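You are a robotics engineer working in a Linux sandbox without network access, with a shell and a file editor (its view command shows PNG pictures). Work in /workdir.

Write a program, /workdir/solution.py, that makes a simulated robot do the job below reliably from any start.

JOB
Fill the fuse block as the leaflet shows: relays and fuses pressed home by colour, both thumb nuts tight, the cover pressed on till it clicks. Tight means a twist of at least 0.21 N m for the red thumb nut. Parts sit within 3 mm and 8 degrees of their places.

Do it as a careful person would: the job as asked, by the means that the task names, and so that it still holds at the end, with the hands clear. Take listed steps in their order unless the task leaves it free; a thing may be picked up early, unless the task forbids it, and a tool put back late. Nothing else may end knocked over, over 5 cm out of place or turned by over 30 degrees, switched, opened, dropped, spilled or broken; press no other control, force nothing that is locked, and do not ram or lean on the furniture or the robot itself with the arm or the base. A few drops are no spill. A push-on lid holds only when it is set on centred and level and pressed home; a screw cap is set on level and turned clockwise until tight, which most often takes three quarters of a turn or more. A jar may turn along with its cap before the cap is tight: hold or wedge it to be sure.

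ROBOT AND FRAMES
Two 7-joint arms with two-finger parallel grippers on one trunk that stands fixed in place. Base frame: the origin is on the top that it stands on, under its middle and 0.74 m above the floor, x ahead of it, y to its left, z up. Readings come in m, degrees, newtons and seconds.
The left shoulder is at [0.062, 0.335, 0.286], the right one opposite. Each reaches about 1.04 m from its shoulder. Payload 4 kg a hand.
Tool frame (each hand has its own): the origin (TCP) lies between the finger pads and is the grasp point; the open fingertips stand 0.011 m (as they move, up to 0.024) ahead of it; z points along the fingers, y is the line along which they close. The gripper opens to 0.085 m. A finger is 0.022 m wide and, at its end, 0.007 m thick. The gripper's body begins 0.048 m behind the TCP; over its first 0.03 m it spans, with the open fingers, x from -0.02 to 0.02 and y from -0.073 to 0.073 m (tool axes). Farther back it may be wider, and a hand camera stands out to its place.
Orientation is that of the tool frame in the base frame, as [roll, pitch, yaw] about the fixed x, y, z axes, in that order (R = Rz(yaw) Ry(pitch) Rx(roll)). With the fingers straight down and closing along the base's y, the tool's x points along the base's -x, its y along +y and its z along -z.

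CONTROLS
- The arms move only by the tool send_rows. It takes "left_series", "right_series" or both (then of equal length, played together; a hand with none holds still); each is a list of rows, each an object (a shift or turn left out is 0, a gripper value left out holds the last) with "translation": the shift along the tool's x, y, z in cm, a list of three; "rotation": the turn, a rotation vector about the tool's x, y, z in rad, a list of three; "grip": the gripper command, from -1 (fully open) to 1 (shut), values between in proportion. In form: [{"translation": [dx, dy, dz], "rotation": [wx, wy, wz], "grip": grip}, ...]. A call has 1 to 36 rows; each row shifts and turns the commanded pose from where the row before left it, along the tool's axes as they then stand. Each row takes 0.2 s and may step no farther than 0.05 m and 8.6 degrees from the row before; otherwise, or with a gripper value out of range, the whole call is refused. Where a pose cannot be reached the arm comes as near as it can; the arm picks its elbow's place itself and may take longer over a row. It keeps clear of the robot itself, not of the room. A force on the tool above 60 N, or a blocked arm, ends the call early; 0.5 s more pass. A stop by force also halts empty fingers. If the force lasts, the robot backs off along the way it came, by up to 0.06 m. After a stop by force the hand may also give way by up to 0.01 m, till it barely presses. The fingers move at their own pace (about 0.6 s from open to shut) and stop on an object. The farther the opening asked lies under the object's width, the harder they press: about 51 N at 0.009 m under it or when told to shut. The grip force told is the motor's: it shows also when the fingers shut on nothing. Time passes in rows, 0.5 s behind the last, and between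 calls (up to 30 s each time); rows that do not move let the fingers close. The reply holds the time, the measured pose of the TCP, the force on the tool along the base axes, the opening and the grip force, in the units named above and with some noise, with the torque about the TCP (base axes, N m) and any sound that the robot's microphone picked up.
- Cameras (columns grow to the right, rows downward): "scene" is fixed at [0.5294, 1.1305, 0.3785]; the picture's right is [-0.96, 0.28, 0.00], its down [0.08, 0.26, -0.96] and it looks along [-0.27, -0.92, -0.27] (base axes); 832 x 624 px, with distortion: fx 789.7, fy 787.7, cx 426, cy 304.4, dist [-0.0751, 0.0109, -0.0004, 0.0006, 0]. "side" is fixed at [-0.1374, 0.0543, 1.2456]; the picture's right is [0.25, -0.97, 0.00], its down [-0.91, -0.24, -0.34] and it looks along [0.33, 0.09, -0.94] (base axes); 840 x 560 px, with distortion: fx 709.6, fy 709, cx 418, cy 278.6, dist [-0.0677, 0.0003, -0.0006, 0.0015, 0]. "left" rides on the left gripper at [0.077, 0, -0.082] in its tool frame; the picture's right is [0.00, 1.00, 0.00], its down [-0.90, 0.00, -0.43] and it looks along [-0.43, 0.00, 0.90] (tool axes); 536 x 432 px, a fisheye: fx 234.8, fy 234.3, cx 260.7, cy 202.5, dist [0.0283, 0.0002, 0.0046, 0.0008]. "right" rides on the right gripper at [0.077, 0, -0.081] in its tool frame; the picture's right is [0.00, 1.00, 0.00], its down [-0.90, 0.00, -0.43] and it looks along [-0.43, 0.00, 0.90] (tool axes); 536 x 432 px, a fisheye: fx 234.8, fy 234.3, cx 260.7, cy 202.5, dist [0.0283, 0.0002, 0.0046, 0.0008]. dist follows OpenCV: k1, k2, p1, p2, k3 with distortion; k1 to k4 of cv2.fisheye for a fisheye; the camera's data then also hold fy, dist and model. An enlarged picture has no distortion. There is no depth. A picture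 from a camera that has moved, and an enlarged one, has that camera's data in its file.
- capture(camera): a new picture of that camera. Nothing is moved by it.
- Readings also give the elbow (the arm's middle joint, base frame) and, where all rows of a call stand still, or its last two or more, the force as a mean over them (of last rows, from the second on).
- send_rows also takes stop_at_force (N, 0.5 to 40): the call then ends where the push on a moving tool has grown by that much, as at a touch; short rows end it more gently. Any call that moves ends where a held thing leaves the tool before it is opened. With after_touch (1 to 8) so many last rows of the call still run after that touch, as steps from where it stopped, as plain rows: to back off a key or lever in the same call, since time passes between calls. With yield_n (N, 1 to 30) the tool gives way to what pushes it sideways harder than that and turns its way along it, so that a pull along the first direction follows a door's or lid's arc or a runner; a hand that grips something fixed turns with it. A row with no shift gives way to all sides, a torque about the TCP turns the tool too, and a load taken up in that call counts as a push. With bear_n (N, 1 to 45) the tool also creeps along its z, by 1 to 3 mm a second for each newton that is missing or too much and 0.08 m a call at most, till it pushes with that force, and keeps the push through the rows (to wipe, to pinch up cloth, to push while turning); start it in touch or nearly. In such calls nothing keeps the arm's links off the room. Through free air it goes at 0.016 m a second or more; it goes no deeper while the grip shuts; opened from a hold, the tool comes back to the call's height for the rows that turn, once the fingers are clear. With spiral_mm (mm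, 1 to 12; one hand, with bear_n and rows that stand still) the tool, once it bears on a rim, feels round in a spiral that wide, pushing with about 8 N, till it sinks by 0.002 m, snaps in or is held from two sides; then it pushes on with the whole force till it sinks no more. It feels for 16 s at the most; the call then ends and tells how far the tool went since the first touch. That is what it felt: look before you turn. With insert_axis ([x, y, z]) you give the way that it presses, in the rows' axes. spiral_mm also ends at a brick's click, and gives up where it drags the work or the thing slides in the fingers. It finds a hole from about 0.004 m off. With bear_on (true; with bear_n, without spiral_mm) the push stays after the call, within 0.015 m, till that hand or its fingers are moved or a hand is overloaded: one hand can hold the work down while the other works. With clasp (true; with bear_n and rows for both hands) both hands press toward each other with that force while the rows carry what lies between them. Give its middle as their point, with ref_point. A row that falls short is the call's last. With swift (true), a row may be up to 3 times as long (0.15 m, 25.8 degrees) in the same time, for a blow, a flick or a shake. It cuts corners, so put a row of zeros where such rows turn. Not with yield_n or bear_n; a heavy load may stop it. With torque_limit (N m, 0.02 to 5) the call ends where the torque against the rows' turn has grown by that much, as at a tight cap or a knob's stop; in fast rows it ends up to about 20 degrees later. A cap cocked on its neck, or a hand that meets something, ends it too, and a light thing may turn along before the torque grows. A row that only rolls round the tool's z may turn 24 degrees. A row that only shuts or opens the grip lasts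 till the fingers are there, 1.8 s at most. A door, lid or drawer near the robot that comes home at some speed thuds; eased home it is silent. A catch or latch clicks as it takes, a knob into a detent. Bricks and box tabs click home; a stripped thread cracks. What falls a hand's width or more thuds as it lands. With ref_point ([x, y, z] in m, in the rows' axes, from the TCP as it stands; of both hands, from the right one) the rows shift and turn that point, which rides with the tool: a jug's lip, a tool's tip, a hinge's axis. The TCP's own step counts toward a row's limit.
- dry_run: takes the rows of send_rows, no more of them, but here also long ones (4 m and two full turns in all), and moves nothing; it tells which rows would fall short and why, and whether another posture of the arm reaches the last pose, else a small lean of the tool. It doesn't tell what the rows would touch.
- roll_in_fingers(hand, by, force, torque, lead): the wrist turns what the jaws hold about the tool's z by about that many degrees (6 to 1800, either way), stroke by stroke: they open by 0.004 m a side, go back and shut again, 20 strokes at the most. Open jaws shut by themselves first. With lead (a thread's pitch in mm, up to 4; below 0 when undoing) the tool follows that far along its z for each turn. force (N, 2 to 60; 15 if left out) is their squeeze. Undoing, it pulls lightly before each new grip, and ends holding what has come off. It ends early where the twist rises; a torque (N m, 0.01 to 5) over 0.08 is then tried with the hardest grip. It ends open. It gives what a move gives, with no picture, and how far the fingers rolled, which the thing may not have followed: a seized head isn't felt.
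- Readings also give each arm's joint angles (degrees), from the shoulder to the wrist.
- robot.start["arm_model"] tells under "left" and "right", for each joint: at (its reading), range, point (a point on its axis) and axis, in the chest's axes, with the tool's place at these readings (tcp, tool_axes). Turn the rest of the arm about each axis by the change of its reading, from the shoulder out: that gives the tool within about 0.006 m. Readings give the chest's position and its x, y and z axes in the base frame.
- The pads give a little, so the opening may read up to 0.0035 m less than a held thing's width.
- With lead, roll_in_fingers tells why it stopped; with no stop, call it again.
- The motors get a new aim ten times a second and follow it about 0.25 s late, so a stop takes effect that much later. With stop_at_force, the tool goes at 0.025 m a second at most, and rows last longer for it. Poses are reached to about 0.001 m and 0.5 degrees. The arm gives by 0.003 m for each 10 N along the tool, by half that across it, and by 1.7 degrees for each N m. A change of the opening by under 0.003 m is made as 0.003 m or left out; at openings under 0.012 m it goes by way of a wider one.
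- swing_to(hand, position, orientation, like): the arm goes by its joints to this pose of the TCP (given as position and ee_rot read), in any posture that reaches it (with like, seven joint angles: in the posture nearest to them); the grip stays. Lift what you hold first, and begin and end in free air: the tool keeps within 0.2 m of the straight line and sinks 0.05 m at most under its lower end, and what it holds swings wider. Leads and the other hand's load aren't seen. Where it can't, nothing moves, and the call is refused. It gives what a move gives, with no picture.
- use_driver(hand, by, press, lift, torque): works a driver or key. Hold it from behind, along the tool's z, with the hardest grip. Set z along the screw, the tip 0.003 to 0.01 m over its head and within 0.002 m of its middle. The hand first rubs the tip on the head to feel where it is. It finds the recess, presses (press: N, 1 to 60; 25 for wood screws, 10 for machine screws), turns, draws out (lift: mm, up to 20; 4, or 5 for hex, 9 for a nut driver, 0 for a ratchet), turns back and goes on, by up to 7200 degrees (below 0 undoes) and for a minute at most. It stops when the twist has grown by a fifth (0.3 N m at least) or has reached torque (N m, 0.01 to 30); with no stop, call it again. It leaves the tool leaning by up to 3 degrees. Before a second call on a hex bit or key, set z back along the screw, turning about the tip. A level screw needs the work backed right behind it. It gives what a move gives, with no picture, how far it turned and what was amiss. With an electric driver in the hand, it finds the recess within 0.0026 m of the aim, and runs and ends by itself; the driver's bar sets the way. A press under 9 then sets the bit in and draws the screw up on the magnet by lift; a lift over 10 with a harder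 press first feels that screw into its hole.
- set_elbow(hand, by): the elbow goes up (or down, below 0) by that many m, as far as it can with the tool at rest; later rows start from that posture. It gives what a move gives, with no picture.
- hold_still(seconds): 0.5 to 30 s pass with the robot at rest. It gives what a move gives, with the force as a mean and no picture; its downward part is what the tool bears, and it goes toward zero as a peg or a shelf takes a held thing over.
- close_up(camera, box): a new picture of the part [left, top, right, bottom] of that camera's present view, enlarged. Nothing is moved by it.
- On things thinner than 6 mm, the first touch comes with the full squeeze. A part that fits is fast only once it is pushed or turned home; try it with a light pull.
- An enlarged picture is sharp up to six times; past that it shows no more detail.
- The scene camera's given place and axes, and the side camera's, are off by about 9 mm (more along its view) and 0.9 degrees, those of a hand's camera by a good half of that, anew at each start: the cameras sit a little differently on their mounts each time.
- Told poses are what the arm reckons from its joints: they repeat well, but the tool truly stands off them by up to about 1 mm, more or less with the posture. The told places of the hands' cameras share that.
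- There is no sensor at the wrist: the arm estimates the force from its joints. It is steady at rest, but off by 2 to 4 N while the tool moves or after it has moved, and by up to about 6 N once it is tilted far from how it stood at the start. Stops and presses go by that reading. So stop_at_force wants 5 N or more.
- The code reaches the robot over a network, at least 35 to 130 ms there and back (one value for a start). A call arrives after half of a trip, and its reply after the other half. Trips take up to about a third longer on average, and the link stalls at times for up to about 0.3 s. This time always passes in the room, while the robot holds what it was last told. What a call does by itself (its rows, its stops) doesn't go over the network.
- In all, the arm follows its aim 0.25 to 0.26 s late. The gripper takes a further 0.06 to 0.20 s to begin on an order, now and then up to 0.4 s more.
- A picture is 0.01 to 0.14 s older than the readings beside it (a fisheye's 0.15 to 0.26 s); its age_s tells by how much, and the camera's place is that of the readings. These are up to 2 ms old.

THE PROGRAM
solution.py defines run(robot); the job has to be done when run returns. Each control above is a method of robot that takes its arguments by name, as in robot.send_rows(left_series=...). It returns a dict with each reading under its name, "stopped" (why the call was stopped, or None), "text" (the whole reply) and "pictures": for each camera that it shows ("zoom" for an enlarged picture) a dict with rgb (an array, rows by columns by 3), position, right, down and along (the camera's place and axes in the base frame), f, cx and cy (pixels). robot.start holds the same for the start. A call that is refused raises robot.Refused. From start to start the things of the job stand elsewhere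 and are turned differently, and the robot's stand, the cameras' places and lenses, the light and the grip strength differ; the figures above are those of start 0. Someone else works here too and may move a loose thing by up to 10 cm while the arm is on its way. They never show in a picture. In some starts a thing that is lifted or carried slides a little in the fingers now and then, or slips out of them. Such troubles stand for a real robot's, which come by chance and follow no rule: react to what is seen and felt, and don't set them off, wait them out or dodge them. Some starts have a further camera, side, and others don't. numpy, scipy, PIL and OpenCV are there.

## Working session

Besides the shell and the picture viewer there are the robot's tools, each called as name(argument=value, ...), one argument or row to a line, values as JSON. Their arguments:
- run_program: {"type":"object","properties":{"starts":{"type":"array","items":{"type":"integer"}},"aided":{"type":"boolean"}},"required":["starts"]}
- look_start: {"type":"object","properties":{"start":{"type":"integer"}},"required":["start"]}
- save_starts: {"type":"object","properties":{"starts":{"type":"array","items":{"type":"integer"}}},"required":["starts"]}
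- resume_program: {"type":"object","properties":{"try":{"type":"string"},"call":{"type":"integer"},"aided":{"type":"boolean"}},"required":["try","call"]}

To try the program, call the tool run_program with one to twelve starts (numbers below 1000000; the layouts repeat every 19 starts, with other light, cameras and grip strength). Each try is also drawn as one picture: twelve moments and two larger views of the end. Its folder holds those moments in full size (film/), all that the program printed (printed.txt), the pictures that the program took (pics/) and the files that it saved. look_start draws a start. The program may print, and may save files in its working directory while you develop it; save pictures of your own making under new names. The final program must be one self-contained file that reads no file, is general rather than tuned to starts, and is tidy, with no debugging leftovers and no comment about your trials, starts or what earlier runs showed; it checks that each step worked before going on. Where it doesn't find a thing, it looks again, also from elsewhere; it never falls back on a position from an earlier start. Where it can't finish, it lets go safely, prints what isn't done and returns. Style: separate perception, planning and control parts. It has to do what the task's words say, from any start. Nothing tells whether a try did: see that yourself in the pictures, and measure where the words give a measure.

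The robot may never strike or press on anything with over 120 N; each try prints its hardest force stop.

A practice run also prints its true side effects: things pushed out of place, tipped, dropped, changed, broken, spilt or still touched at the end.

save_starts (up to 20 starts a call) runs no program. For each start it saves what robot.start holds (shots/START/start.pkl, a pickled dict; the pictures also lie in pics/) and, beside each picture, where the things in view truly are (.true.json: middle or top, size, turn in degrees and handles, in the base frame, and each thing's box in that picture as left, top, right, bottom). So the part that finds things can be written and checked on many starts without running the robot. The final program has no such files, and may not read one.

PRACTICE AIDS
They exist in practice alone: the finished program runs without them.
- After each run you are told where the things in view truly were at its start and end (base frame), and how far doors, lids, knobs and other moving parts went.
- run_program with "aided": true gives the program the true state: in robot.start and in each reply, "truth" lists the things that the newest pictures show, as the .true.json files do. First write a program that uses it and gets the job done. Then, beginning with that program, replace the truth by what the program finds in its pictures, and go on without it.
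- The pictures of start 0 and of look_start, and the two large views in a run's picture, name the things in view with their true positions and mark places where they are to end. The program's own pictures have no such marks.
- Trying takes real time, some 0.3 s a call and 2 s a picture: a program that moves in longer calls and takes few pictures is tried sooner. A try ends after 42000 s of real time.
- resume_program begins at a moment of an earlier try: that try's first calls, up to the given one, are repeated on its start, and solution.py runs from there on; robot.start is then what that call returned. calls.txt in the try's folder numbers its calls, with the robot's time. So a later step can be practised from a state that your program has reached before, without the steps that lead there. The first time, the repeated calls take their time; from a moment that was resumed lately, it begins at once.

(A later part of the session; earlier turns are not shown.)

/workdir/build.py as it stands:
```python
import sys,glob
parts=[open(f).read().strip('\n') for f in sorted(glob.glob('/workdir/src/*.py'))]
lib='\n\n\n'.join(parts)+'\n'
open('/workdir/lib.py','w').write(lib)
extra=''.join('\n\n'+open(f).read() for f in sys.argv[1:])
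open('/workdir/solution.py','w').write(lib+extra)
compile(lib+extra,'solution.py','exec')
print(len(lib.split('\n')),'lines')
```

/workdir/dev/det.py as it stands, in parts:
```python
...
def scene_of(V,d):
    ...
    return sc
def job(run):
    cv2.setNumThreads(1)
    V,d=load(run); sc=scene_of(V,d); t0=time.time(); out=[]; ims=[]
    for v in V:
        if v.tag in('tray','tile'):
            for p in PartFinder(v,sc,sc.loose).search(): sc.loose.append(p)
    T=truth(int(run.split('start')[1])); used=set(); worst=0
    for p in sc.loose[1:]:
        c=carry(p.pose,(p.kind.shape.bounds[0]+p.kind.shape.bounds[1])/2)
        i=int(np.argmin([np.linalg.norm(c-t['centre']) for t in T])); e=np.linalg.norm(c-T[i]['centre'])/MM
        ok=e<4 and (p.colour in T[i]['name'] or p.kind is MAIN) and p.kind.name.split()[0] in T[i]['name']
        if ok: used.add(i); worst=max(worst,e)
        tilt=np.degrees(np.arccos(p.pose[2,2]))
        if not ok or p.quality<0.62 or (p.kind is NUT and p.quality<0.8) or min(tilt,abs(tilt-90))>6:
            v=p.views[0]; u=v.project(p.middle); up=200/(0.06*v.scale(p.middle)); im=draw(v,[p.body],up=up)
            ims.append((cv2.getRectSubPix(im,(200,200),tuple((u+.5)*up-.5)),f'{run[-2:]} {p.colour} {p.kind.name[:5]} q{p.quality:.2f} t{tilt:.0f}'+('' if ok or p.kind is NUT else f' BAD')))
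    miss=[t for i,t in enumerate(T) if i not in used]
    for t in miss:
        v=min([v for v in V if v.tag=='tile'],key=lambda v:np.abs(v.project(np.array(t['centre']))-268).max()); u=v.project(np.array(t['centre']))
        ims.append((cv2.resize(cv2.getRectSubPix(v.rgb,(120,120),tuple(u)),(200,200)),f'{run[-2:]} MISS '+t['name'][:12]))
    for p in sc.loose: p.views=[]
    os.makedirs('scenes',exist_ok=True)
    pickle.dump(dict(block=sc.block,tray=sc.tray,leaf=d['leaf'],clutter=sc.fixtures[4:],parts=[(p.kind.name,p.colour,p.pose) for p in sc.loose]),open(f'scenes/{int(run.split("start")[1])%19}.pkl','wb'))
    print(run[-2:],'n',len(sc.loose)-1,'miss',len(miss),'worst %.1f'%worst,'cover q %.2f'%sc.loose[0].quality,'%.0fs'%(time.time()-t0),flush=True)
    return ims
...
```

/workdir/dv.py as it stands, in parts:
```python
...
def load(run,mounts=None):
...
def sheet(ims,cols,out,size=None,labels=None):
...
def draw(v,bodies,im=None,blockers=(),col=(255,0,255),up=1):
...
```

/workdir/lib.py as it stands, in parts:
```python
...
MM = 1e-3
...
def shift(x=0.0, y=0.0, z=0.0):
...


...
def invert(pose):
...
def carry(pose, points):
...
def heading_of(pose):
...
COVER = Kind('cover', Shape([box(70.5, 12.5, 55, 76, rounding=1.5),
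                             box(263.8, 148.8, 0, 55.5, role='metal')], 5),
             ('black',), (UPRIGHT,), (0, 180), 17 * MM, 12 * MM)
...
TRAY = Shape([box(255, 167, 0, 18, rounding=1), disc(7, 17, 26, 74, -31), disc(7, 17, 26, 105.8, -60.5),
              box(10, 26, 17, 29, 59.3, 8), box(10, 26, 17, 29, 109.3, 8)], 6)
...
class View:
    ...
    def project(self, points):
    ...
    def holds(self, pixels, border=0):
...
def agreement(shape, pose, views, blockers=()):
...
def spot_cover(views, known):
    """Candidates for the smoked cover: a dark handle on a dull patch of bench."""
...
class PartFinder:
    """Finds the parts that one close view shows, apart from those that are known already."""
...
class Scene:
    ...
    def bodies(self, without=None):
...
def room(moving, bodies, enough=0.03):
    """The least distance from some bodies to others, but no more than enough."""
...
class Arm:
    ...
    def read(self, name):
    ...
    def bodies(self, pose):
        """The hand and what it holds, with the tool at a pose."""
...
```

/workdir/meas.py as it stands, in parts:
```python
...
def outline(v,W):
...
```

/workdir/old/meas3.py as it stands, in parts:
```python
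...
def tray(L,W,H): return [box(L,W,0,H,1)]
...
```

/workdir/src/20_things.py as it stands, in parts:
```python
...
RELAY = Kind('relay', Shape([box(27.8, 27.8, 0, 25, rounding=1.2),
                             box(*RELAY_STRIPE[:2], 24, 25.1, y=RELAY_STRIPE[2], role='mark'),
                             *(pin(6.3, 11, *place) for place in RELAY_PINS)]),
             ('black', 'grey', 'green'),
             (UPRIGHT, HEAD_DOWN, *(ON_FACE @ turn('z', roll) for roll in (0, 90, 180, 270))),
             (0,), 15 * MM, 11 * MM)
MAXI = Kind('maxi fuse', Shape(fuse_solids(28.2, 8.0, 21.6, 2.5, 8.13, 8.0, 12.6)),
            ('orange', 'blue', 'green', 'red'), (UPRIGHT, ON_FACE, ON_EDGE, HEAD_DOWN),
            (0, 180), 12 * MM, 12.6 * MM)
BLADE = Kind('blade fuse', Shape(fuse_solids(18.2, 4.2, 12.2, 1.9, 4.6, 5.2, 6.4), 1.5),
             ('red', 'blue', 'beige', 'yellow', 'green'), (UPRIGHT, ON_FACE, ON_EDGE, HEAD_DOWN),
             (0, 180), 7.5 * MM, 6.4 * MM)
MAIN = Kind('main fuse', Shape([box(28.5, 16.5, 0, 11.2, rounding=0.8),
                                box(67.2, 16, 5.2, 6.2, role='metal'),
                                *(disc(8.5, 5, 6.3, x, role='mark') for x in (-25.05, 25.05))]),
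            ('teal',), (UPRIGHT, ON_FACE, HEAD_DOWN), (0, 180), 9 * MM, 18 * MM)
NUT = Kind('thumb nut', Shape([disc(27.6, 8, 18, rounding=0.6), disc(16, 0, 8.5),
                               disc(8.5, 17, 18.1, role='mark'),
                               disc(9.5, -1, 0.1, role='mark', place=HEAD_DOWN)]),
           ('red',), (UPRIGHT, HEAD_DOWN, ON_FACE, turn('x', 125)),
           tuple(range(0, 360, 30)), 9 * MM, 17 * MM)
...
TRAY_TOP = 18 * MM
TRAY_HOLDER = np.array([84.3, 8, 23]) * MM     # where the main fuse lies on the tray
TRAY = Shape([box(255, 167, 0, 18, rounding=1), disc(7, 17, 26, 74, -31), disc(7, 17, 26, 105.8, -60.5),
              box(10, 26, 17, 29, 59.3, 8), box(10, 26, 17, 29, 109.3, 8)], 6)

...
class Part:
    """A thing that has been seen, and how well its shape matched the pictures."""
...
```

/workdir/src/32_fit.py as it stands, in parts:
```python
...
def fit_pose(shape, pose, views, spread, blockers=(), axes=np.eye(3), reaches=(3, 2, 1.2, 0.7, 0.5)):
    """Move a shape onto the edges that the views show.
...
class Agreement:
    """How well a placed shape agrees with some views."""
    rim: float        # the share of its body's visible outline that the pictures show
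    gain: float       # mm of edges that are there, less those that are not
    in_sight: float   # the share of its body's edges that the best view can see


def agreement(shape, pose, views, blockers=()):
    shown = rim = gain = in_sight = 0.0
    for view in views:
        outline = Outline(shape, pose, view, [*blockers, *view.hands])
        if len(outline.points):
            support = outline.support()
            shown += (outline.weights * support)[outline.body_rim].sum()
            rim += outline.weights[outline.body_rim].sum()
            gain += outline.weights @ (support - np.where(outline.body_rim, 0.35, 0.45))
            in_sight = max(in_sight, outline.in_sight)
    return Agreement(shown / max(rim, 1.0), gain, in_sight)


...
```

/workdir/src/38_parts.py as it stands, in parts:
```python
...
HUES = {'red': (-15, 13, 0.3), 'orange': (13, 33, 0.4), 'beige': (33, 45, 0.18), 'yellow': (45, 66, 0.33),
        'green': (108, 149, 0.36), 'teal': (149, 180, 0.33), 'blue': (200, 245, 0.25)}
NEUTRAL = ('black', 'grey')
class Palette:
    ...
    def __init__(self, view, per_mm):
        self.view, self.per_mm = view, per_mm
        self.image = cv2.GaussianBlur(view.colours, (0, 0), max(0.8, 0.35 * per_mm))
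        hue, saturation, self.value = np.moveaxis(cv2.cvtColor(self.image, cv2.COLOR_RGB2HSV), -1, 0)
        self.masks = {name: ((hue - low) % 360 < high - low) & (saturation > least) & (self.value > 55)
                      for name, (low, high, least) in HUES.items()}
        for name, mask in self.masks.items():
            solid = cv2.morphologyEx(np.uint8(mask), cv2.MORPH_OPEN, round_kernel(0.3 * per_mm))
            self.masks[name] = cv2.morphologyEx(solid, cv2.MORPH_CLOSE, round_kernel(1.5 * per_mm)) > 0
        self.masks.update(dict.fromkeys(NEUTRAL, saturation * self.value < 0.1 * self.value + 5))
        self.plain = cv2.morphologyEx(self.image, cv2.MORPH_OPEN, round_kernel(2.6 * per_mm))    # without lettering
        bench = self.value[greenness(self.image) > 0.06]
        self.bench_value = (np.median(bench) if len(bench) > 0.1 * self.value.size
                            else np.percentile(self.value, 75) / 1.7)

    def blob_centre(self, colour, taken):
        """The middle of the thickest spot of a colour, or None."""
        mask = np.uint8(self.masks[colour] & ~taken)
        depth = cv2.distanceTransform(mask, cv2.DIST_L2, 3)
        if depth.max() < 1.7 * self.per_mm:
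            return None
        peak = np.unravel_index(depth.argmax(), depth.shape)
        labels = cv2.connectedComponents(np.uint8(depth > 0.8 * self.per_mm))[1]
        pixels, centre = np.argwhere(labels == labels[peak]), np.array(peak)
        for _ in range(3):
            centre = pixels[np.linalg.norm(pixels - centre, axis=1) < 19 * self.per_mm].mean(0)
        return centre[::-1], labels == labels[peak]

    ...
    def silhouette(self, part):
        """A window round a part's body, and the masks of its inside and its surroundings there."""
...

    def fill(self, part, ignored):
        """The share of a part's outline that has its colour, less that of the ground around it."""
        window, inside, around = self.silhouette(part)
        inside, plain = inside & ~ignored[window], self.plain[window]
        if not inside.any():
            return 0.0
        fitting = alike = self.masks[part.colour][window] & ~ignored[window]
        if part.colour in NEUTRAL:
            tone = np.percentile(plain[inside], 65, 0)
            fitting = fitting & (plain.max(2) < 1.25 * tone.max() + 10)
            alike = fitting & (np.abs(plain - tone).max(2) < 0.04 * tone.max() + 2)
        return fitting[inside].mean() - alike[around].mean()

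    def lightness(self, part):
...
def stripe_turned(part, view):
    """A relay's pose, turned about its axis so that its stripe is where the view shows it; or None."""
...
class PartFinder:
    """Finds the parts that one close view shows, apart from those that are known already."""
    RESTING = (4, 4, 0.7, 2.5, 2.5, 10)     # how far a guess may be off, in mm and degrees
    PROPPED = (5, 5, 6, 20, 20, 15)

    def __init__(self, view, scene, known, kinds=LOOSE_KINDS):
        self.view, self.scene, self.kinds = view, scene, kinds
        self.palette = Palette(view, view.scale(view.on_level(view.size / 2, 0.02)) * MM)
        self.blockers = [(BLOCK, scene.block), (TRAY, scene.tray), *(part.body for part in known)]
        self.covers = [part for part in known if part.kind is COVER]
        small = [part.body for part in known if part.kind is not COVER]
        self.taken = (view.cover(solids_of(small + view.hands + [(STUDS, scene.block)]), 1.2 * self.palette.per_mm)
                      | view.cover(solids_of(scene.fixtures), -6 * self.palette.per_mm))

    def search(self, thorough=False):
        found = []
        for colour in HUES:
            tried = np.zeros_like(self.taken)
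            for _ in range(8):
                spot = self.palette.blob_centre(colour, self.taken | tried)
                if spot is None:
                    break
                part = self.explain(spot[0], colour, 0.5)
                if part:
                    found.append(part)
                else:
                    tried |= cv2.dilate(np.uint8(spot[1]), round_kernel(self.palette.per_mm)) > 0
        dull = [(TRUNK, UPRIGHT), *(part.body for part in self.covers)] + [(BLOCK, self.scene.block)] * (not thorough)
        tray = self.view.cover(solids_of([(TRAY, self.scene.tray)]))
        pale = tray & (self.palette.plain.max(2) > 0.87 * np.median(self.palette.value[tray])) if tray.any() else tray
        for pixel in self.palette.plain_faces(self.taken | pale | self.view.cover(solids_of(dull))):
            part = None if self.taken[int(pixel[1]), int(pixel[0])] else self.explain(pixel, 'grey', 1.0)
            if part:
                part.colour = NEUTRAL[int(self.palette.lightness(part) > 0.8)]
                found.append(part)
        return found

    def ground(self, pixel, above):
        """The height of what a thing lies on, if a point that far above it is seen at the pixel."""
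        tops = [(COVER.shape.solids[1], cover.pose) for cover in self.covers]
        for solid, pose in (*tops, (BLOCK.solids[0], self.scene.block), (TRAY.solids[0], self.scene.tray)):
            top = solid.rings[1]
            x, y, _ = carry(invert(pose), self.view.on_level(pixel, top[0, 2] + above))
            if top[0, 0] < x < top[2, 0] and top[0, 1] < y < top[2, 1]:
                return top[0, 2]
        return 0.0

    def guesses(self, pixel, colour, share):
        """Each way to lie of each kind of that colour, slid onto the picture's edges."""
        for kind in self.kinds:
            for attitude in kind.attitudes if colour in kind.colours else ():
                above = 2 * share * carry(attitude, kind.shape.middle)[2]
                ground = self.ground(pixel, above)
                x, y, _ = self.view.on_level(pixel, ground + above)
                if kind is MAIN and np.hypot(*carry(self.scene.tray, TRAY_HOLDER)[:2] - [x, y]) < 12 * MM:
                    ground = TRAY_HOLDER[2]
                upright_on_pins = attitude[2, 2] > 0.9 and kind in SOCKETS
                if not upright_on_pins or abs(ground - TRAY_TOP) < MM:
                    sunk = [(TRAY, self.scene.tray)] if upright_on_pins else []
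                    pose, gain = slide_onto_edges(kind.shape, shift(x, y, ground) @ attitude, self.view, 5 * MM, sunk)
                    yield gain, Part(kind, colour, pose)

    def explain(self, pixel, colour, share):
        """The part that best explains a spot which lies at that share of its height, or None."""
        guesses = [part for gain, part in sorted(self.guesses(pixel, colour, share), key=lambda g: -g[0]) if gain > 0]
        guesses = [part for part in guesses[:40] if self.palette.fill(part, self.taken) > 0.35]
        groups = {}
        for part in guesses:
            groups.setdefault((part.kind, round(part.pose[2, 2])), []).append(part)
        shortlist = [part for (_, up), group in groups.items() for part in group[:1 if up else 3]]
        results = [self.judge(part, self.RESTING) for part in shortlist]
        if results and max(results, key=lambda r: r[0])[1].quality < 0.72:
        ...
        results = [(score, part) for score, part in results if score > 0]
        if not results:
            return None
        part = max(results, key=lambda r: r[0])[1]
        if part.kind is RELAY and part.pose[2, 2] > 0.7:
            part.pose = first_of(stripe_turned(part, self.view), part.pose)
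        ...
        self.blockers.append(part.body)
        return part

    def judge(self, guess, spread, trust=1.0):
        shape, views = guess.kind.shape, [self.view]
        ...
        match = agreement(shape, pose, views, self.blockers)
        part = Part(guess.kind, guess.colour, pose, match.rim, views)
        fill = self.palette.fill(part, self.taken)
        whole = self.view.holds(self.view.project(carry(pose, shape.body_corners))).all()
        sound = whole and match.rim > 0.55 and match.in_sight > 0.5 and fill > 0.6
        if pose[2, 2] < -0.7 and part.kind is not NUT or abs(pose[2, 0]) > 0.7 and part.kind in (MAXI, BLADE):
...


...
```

View /workdir/v/a.png

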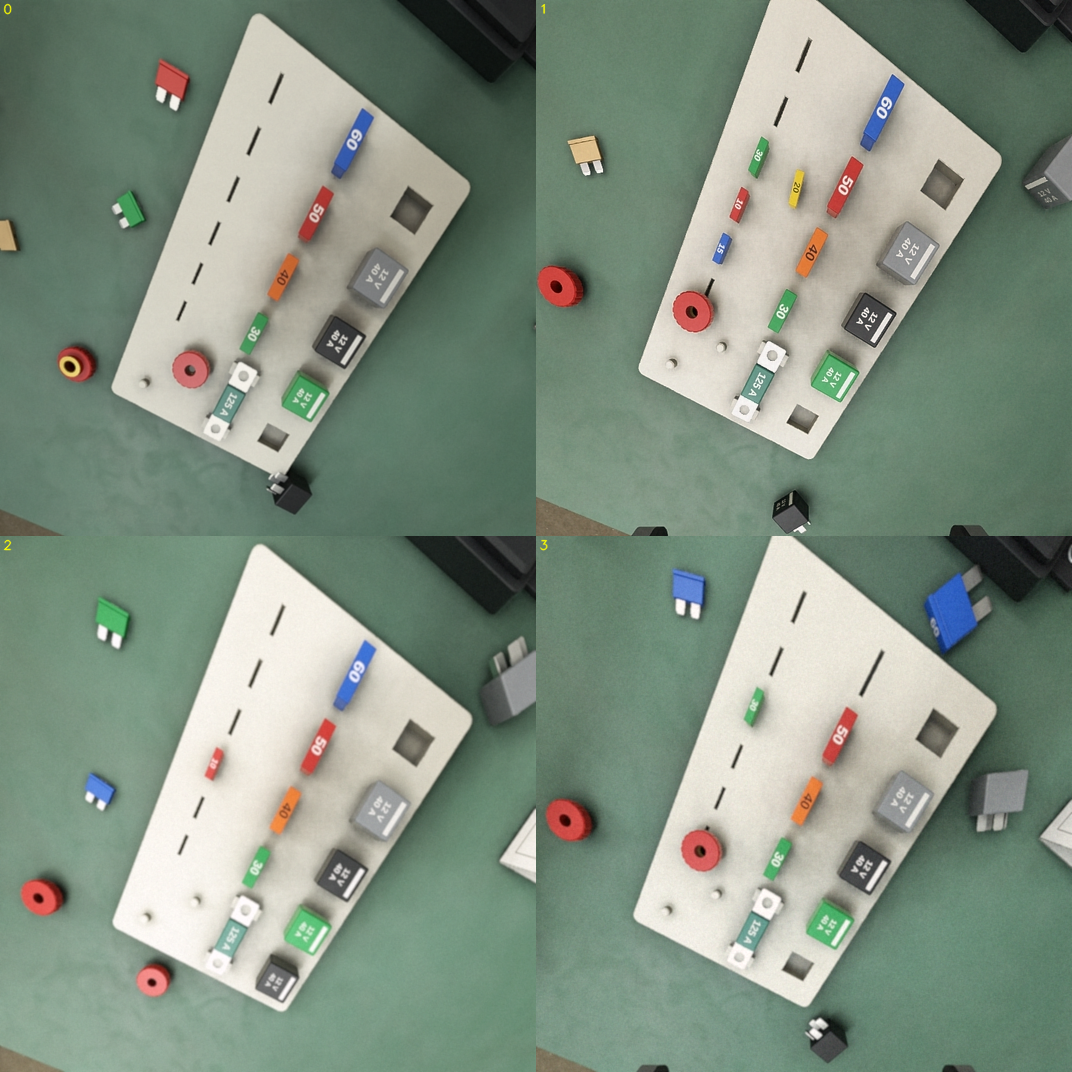

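```bash
cd /workdir && python - <<'E'
import re
p='src/20_things.py'; s=open(p).read()
s=s.replace('''TRAY_HOLDER = np.array([84.3, 8, 23]) * MM     # where the main fuse lies on the tray
''','''TRAY_PLACES = [(kind, shift(*np.array([first + i * pitch, y, z]) * MM))
               for kind, count, first, pitch, y, z in ((RELAY, 5, -96, 48, 58, 18), (MAXI, 4, -99.7, 42, 0, 18),
                                                       (BLADE, 6, -103.7, 29, -56, 18), (MAIN, 1, 84.3, 0, 8, 23))
               for i in range(count)]
''')
open(p,'w').write(s)
p='src/38_parts.py'; s=open(p).read()
s=s.replace('''    def search(self, thorough=False):
        found = []
''','''    def search(self, thorough=False):
        found = [part for kind, place in TRAY_PLACES if (part := self.standing_at(kind, self.scene.tray @ place))]
''')
s=s.replace('''            if part:
                part.colour = NEUTRAL[int(self.palette.lightness(part) > 0.8)]
                found.append(part)
        return found
''','''            if part:
                found.append(part)
        return found

    def standing_at(self, kind, pose):
        """The part that stands in one of the tray's places, or None."""
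        pixels = self.view.project(carry(pose, kind.shape.body_corners))
        if kind not in self.kinds or not self.view.holds(pixels, 4).all():
            return None
        guess = max((Part(kind, colour, pose) for colour in kind.colours),
                    key=lambda part: self.palette.share(part, self.taken))
        if self.palette.share(guess, self.taken) < 0.5:
            return None
        score, part = self.judge(guess, self.STANDING, lettered=True)
        return self.accept(part) if score > 0 and (kind is not RELAY or stripe_turned(part, self.view) is not None) else None
''')
s=s.replace('''    PROPPED = (5, 5, 6, 20, 20, 15)
''','''    PROPPED = (5, 5, 6, 20, 20, 15)
    STANDING = (1.5, 1.5, 0.7, 2, 2, 3)
''')
s=s.replace('''                if kind is MAIN and np.hypot(*carry(self.scene.tray, TRAY_HOLDER)[:2] - [x, y]) < 12 * MM:
                    ground = TRAY_HOLDER[2]
''','')
s=s.replace('''        if not results:
            return None
        part = max(results, key=lambda r: r[0])[1]
        if part.kind is RELAY''','''        return self.accept(max(results, key=lambda r: r[0])[1]) if results else None

    def accept(self, part):
        if part.colour in NEUTRAL:
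            part.colour = NEUTRAL[int(self.palette.lightness(part) > 0.8)]
        if part.kind is RELAY''')
s=s.replace('''    def judge(self, guess, spread, trust=1.0):''','''    def judge(self, guess, spread, trust=1.0, lettered=False):''')
s=s.replace('''        fill = self.palette.fill(part, self.taken)
        whole''','''        fill = 1.0 if lettered else self.palette.fill(part, self.taken)
        whole''')
s=s.replace('''    def fill(self, part, ignored):''','''    def share(self, part, ignored):
        """The share of a part's outline that has its colour."""
        window, inside, _ = self.silhouette(part)
        return (self.masks[part.colour][window] & ~ignored[window])[inside].mean()

    def fill(self, part, ignored):''')
s=s.replace("match.rim > 0.55 and","match.rim > 0.6 and")
open(p,'w').write(s)
E
python build.py && time ./py dev/det.py
```

```text
1415 lines
21 n 18 miss 1 worst 1.8 cover q 0.91 13s
19 n 20 miss 0 worst 3.4 cover q 0.67 14s
22 n 19 miss 2 worst 2.0 cover q 0.66 14s
23 n 21 miss 1 worst 2.7 cover q 0.76 14s
25 n 18 miss 1 worst 3.4 cover q 0.74 14s
24 n 19 miss 0 worst 2.3 cover q 0.64 18s
27 n 18 miss 0 worst 2.3 cover q 0.66 14s
26 n 22 miss 0 worst 3.9 cover q 0.71 19s
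29 n 18 miss 2 worst 2.6 cover q 0.78 13s
28 n 18 miss 1 worst 1.9 cover q 0.84 17s
30 n 20 miss 2 worst 1.8 cover q 0.81 13s
31 n 19 miss 1 worst 1.6 cover q 0.45 13s
real	1m34.447s
user	3m1.772s
sys	0m0.947s
```

View /workdir/v/a.png

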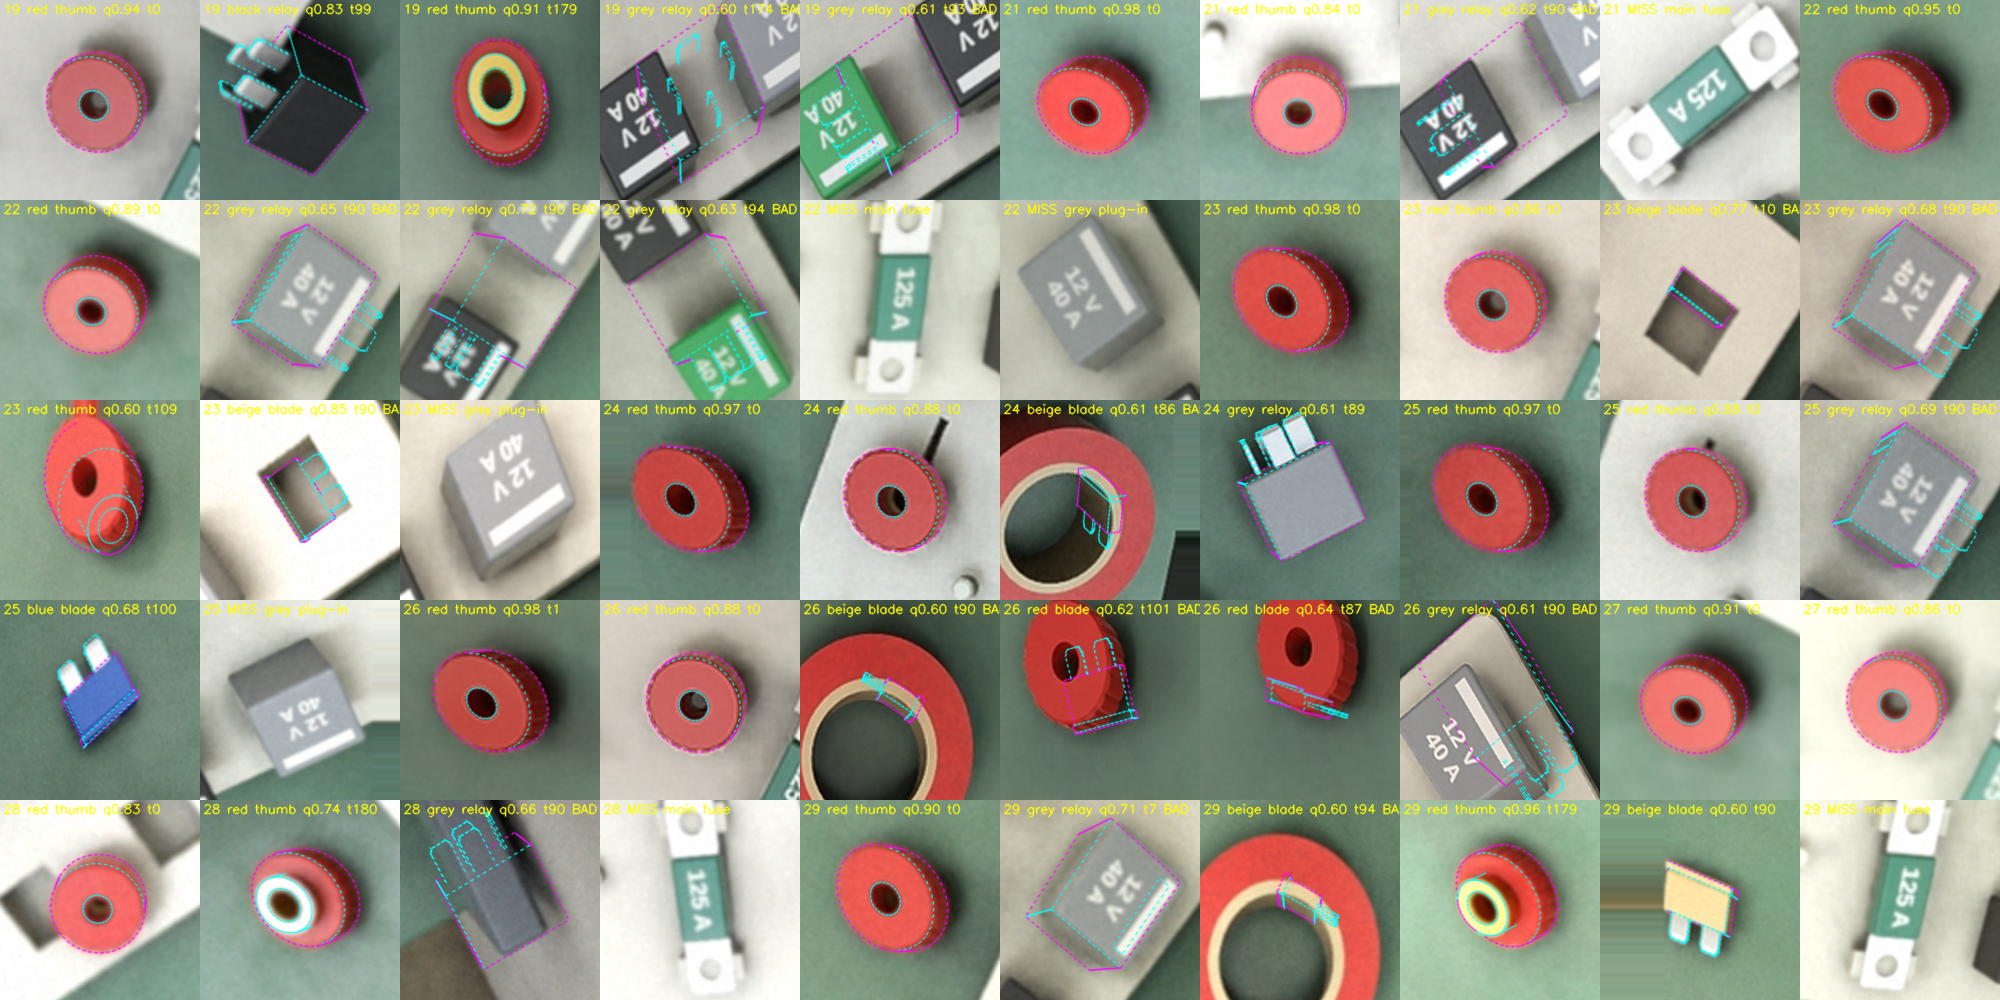

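```bash
cd /workdir && ./py - <<'E'
import sys; sys.path.insert(0,'dev')
from det import *
ims=[]
for r in ('012_start21','012_start22','012_start23','012_start25'):
    V,d=load(r); sc=scene_of(V,d); v=[v for v in V if v.tag=='tray'][0]
    f=PartFinder(v,sc,sc.loose); B=[(TRAY,sc.tray)]
    print(r,(invert(d['tray'])@sc.tray)[:3,3]/MM, agreement(TRAY,sc.tray,[v]))
    for kind,place in TRAY_PLACES:
        pose=sc.tray@place
        if kind in(MAIN,RELAY):
            g=max((Part(kind,c,pose) for c in kind.colours),key=lambda p:f.palette.share(p,f.taken))
            s,p=f.judge(g,f.STANDING,lettered=True)
            print('  ',kind.name,g.colour,'share %.2f'%f.palette.share(g,f.taken),'s %.0f q %.2f'%(s,p.quality),(invert(pose)@p.pose)[:3,3]/MM,agreement(kind.shape,p.pose,[v],f.blockers).in_sight.round(2), kind is RELAY and stripe_turned(p,v) is not None)
            B.append(p.body)
    ims.append(draw(v,B,up=1.5))
sheet(ims,2,'v/a.png')
E
```

```text
012_start21 [-1.86  7.23 -0.31] Agreement(rim=np.float64(0.9051600464456374), gain=np.float64(437.7615877470977), in_sight=np.float64(1.0))
   relay black share 1.00 s 78 q 0.76 [ 0.47 -0.42 -0.03] 1.0 True
   relay black share 1.00 s 61 q 0.65 [ 0.03 -0.56 -0.03] 1.0 True
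   relay black share 1.00 s 91 q 0.98 [-0.19 -0.3  -0.01] 1.0 True
   relay green share 0.52 s 82 q 0.87 [-0.37 -0.42 -0.06] 1.0 True
   relay black share 1.00 s 90 q 0.94 [-0.9  -0.19 -0.14] 1.0 True
   main fuse teal share 0.07 s 80 q 0.81 [-1.39 -0.2  -0.06] 1.0 False
012_start22 [-1.22  2.29 -0.08] Agreement(rim=np.float64(0.9427547392939182), gain=np.float64(471.7745990817816), in_sight=np.float64(1.0))
   relay black share 0.86 s -0 q 0.20 [0.19 0.97 0.02] 1.0 False
   relay black share 1.00 s 0 q 0.56 [ 0.21 -0.53 -0.03] 1.0 True
   relay black share 1.00 s 92 q 0.98 [-0.26 -0.27 -0.02] 1.0 True
   relay green share 0.50 s 79 q 0.86 [-0.33 -0.34 -0.06] 1.0 True
   relay black share 1.00 s 77 q 0.91 [-1.05 -0.1  -0.11] 1.0 True
   main fuse teal share 0.00 s 96 q 0.82 [-1.25 -0.2  -0.04] 1.0 False
012_start23 [ 6.52 -5.04 -0.25] Agreement(rim=np.float64(0.9606432202207608), gain=np.float64(475.43062428210806), in_sight=np.float64(0.9780287286756187))
   relay black share 0.69 s -0 q 0.37 [-3.05  1.01  0.2 ] 1.0 False
   relay black share 1.00 s 0 q 0.50 [ 0.07 -0.48 -0.01] 1.0 True
   relay black share 1.00 s 90 q 0.98 [-0.19 -0.19 -0.03] 1.0 True
   relay black share 0.92 s -0 q 0.20 [-0.11  0.9   0.02] 1.0 False
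   relay black share 0.91 s -0 q 0.19 [0.39 0.81 0.04] 1.0 False
   main fuse teal share 0.04 s 97 q 0.70 [-1.07 -0.13 -0.02] 1.0 False
012_start25 [ 1.91 -5.57 -0.29] Agreement(rim=np.float64(0.9510069941231296), gain=np.float64(474.33497852646843), in_sight=np.float64(0.983533583441758))
   relay black share 0.95 s -0 q 0.37 [-3.05  1.06  0.21] 1.0 False
   relay black share 1.00 s 0 q 0.57 [ 0.16 -0.46 -0.01] 1.0 True
   relay black share 1.00 s 91 q 0.98 [-0.09 -0.2  -0.03] 1.0 True
   relay green share 0.57 s 76 q 0.83 [-0.29 -0.23 -0.06] 1.0 True
   relay black share 0.96 s -0 q 0.20 [0.32 0.83 0.04] 1.0 False
   main fuse teal share 0.16 s 102 q 0.78 [-1.13  0.03 -0.05] 1.0 False
```

View /workdir/v/a.png

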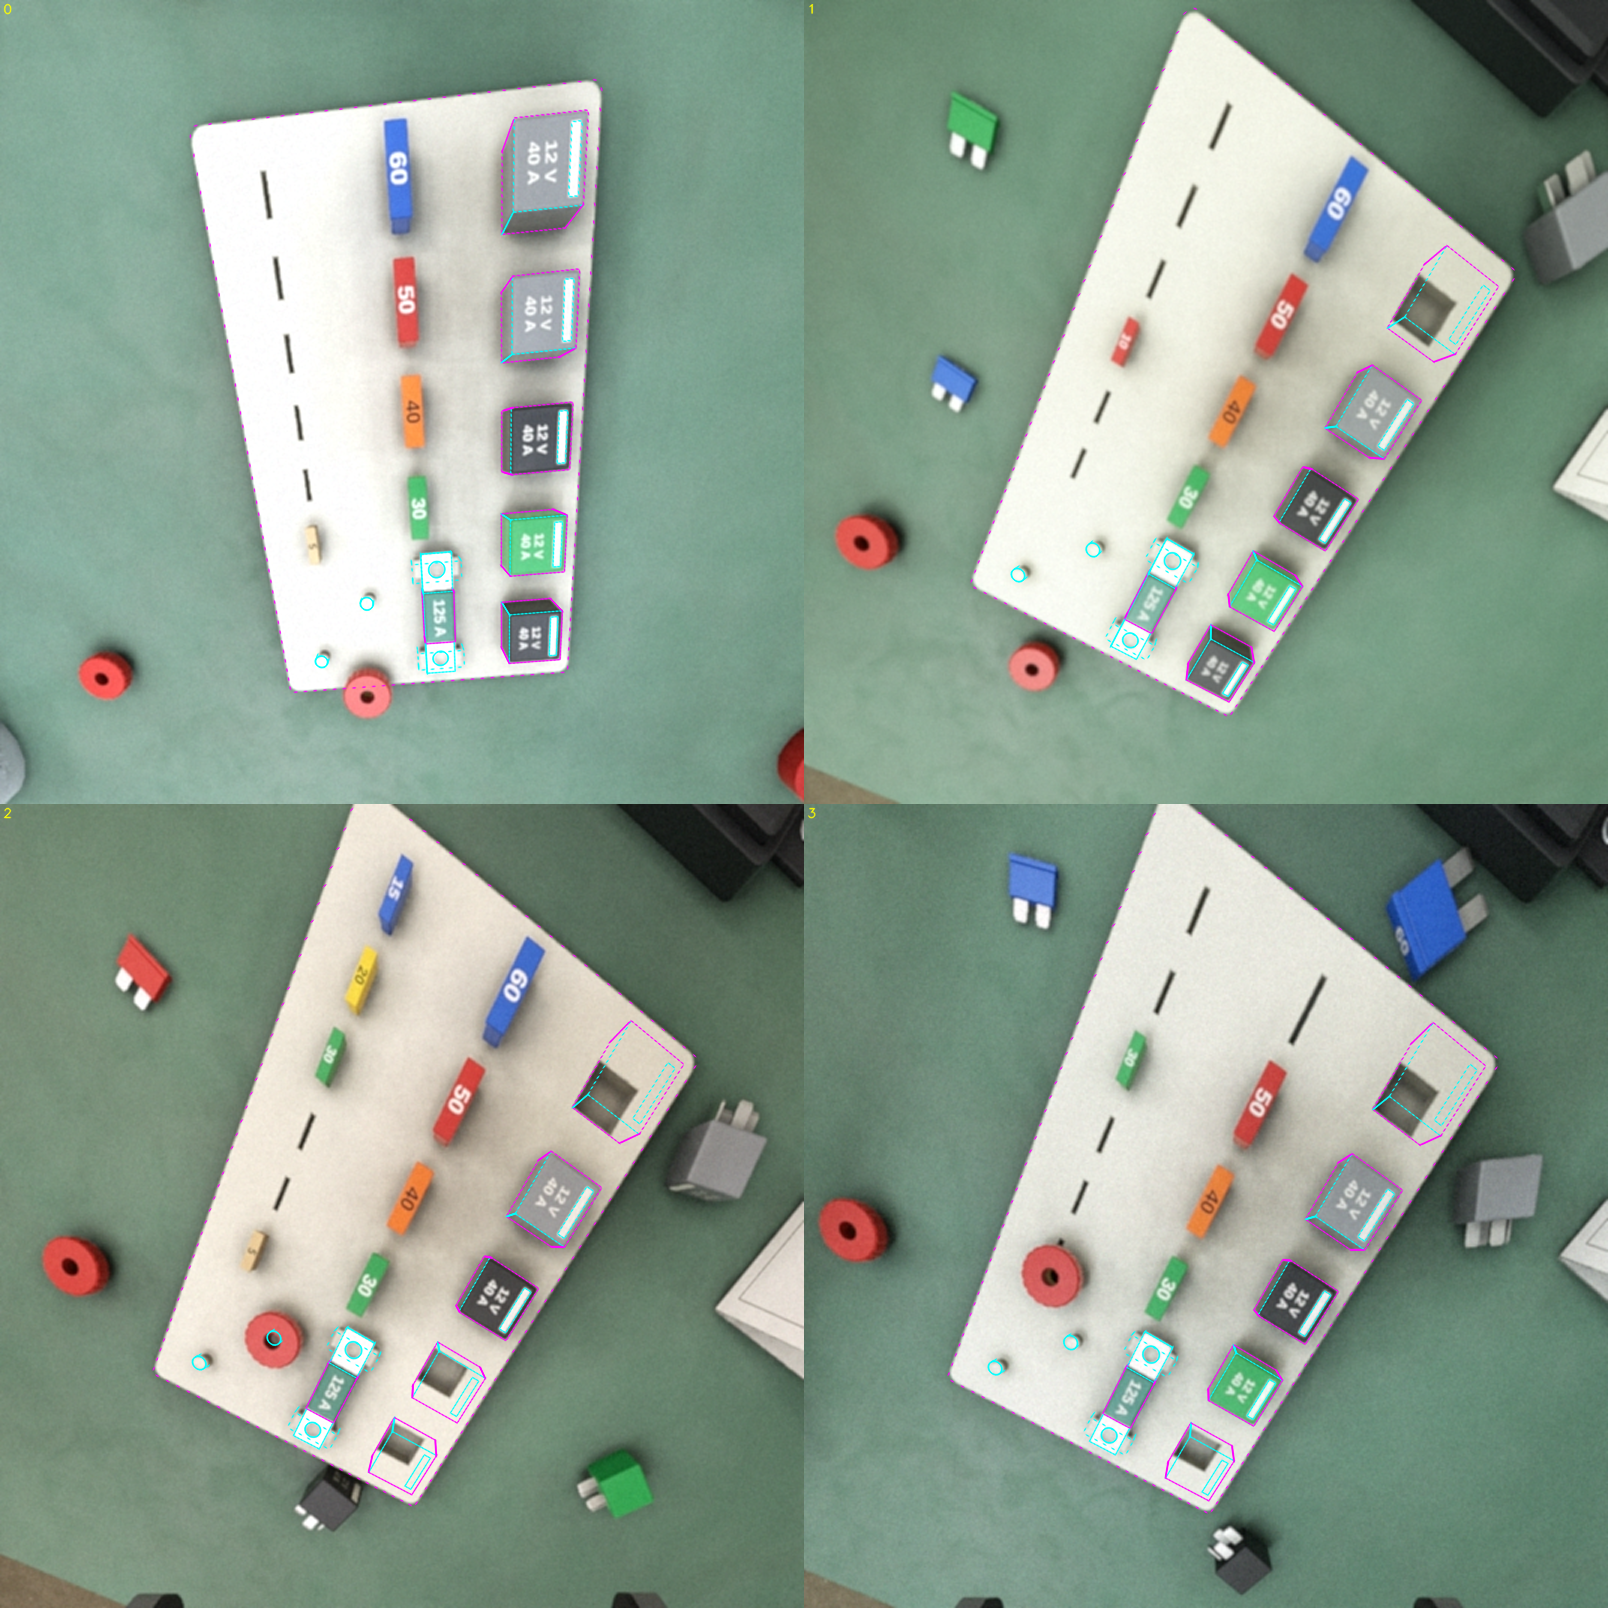

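```bash
cd /workdir && python - <<'E'
p='src/38_parts.py'; s=open(p).read()
a=s.index('    def share(self, part, ignored):'); b=s.index('    def fill(self')
s=s[:a]+'''    def colour_of(self, part):
        """Which of its kind's colours a part has, lettering and sheen aside; or None."""
        window, inside, _ = self.silhouette(part)
        pixels = self.image[window][inside]
        chroma = np.ptp(pixels, axis=1)
        hue, saturation, _ = cv2.cvtColor(pixels[chroma >= np.median(chroma)].mean(0)[None, None], cv2.COLOR_RGB2HSV)[0, 0]
        if saturation < 0.17:
            return NEUTRAL[int(self.lightness(part) > 0.8)] if part.kind is RELAY else None
        misses = {name: abs((hue - (low + high) / 2 + 180) % 360 - 180) - (high - low) / 2
                  for name, (low, high, _) in HUES.items() if name in part.kind.colours}
        return min(misses, key=misses.get) if min(misses.values()) < 8 else None

'''+s[b:]
a=s.index('        guess = max((Part(kind, colour, pose)'); b=s.index('    def ground(')
s=s[:a]+'''        pose = fit_pose(kind.shape, pose, [self.view], self.STANDING, self.blockers, reaches=(2, 1.5, 1, 0.6))
        match = agreement(kind.shape, pose, [self.view], self.blockers)
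        part = Part(kind, None, pose, match.quality, [self.view])
        window, inside, _ = self.palette.silhouette(part)
        if match.quality < 0.55 or match.in_sight < 0.5 or self.taken[window][inside].mean() > 0.5:
            return None
        part.colour = self.palette.colour_of(part)
        return self.accept(part) if part.colour and (kind is not RELAY or stripe_turned(part, self.view) is not None) else None

'''+s[b:]
s=s.replace(", trust=1.0, lettered=False):",", trust=1.0):").replace("fill = 1.0 if lettered else self.palette","fill = self.palette")
s=s.replace("part = Part(guess.kind, guess.colour, pose, match.rim, views)","part = Part(guess.kind, guess.colour, pose, match.quality, views)")
s=s.replace("sound = whole and match.rim > 0.6 and match.in_sight > 0.5 and fill > 0.6","""sound = (whole and match.quality > 0.5 and match.in_sight > 0.5 and fill > 0.6
                 and room([part.body], self.blockers[2:]) > -2 * MM)""")
open(p,'w').write(s)
p='src/32_fit.py'; s=open(p).read()
s=s.replace('''    rim: float        # the share of its body's visible outline that the pictures show
''','''    quality: float    # the share of its visible edges that the pictures show, its outline counting double
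''')
s=s.replace('''    shown = rim = gain = in_sight = 0.0''','''    shown = expected = gain = in_sight = 0.0''')
s=s.replace('''            shown += (outline.weights * support)[outline.body_rim].sum()
            rim += outline.weights[outline.body_rim].sum()
''','''            shown += outline.weights @ support
            expected += outline.weights.sum()
''')
s=s.replace("Agreement(shown / max(rim, 1.0)","Agreement(shown / max(expected, 1.0)")
open(p,'w').write(s)
p='dev/det.py'; s=open(p).read()
s=s.replace(".rim,",".quality,")
s=s.replace("if not ok or p.quality<0.62 or (p.kind is NUT and p.quality<0.8) or min(tilt,abs(tilt-90))>6:","if (not ok and p.kind is not NUT) or p.quality<0.62 or (p.kind is NUT and p.quality<0.7) or min(tilt,abs(tilt-90),180-tilt)>6:")
open(p,'w').write(s)
E
sed -i 's/TRAY_HOLDER/XXX/' /dev/null; sed -i 's/(MAIN, 1, 84.3, 0, 8, 23)/(MAIN, 1, 83.2, 0, 7.9, 23)/; s/(RELAY, 5, -96, 48, 58, 18)/(RELAY, 5, -95.5, 47.6, 57.7, 18)/; s/box(10, 26, 17, 29, 59.3, 8), box(10, 26, 17, 29, 109.3, 8)/box(10, 26, 17, 29, 58.2, 8), box(10, 26, 17, 29, 108.2, 8)/' src/20_things.py; python build.py && time ./py dev/det.py
```

```text
1425 lines
21 n 18 miss 0 worst 1.8 cover q 0.91 12s
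19 n 18 miss 0 worst 3.4 cover q 0.85 14s
22 n 19 miss 0 worst 2.1 cover q 0.87 13s
23 n 20 miss 0 worst 2.7 cover q 0.84 13s
25 n 19 miss 0 worst 3.4 cover q 0.83 12s
24 n 19 miss 0 worst 2.3 cover q 0.81 16s
27 n 19 miss 0 worst 2.3 cover q 0.84 14s
26 n 19 miss 0 worst 3.9 cover q 0.83 17s
29 n 19 miss 1 worst 2.6 cover q 0.71 13s
28 n 19 miss 0 worst 1.9 cover q 0.89 14s
30 n 19 miss 0 worst 1.8 cover q 0.87 11s
31 n 18 miss 0 worst 1.6 cover q 0.24 12ssed: couldn't edit /dev/null: not a regular file

real	1m26.569s
user	2m46.188s
sys	0m1.044s
```

View /workdir/v/a.png

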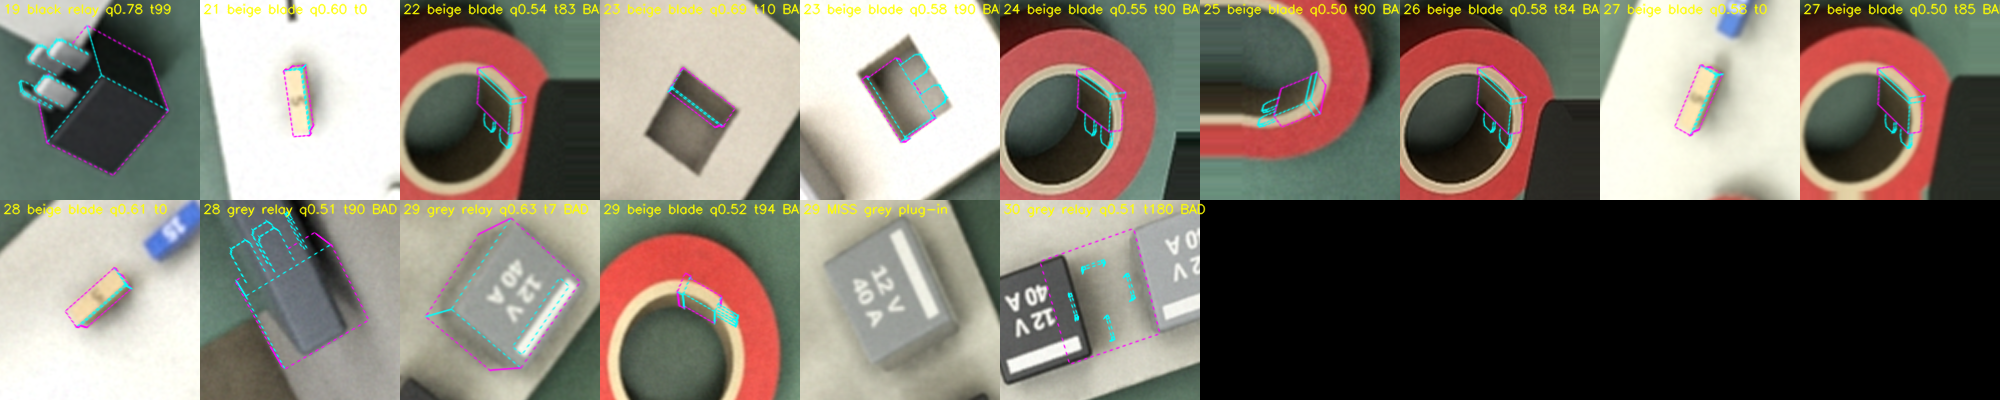

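```bash
cd /workdir && python - <<'E'
p='src/38_parts.py'; s=open(p).read()
s=s.replace("if match.quality < 0.55 or match.in_sight","if match.quality < 0.5 or match.in_sight")
s=s.replace("sound = (whole and match.quality > 0.5 and","sound = (whole and match.quality > 0.58 and")
a=s.index("        bench = self.value[greenness"); b=s.index("    def blob_centre")
blk=s[a:b]; s=s[:a]+"\n"+s[b:]
s=s.replace("        self.masks = {name: ((hue - low)",blk.rstrip('\n')+"\n        self.masks = {name: ((hue - low)")
s=s.replace("        for name, mask in self.masks.items():\n            solid","        self.masks['beige'] &= self.value > 0.95 * self.bench_value\n        for name, mask in self.masks.items():\n            solid")
open(p,'w').write(s)
E
python build.py; ./py - <<'E'
import sys; sys.path.insert(0,'dev')
from det import *
ims=[]
for r in ('012_start31','012_start29'):
    V,d=load(r); sc=scene_of(V,d); v=[v for v in V if v.tag=='cover'][0]
    print(d['cover'][:2,3],heading_of(d['cover']),[(p[:2,3],heading_of(p),s) for p,s in spot_cover([v for v in V if v.tag=='wide'],sc.bodies()[:4]+sc.bodies()[-3:-1])])
    ims.append(draw(v,[sc.loose[0].body],draw(v,[(COVER.shape,d['cover'])],col=(255,255,0))))
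sheet(ims,2,'v/a.png')
E
```

```text
1426 lines
[ 0.52 -0.38] 0.0 [(array([0.29, 0.58]), np.float64(99.0), np.float64(0.7045500874519348)), (array([ 0.51, -0.38]), np.float64(0.0), np.float64(0.583291232585907)), (array([ 0.55, -0.39]), np.float64(0.0), np.float64(0.5360102653503418)), (array([ 0.47, -0.38]), np.float64(0.0), np.float64(0.3883378207683563)), (array([ 0.61, -0.29]), np.float64(75.0), np.float64(0.35608726739883423))]
[0.28 0.62] 156.0 [(array([0.29, 0.63]), np.float64(156.0), np.float64(0.8264032602310181)), (array([ 0.57, -0.38]), np.float64(0.0), np.float64(0.4171921908855438)), (array([0.33, 0.61]), np.float64(156.0), np.float64(0.4064348638057709)), (array([0.25, 0.65]), np.float64(159.0), np.float64(0.37132251262664795)), (array([0.5 , 0.77]), np.float64(129.0), np.float64(0.3511720895767212))]
```

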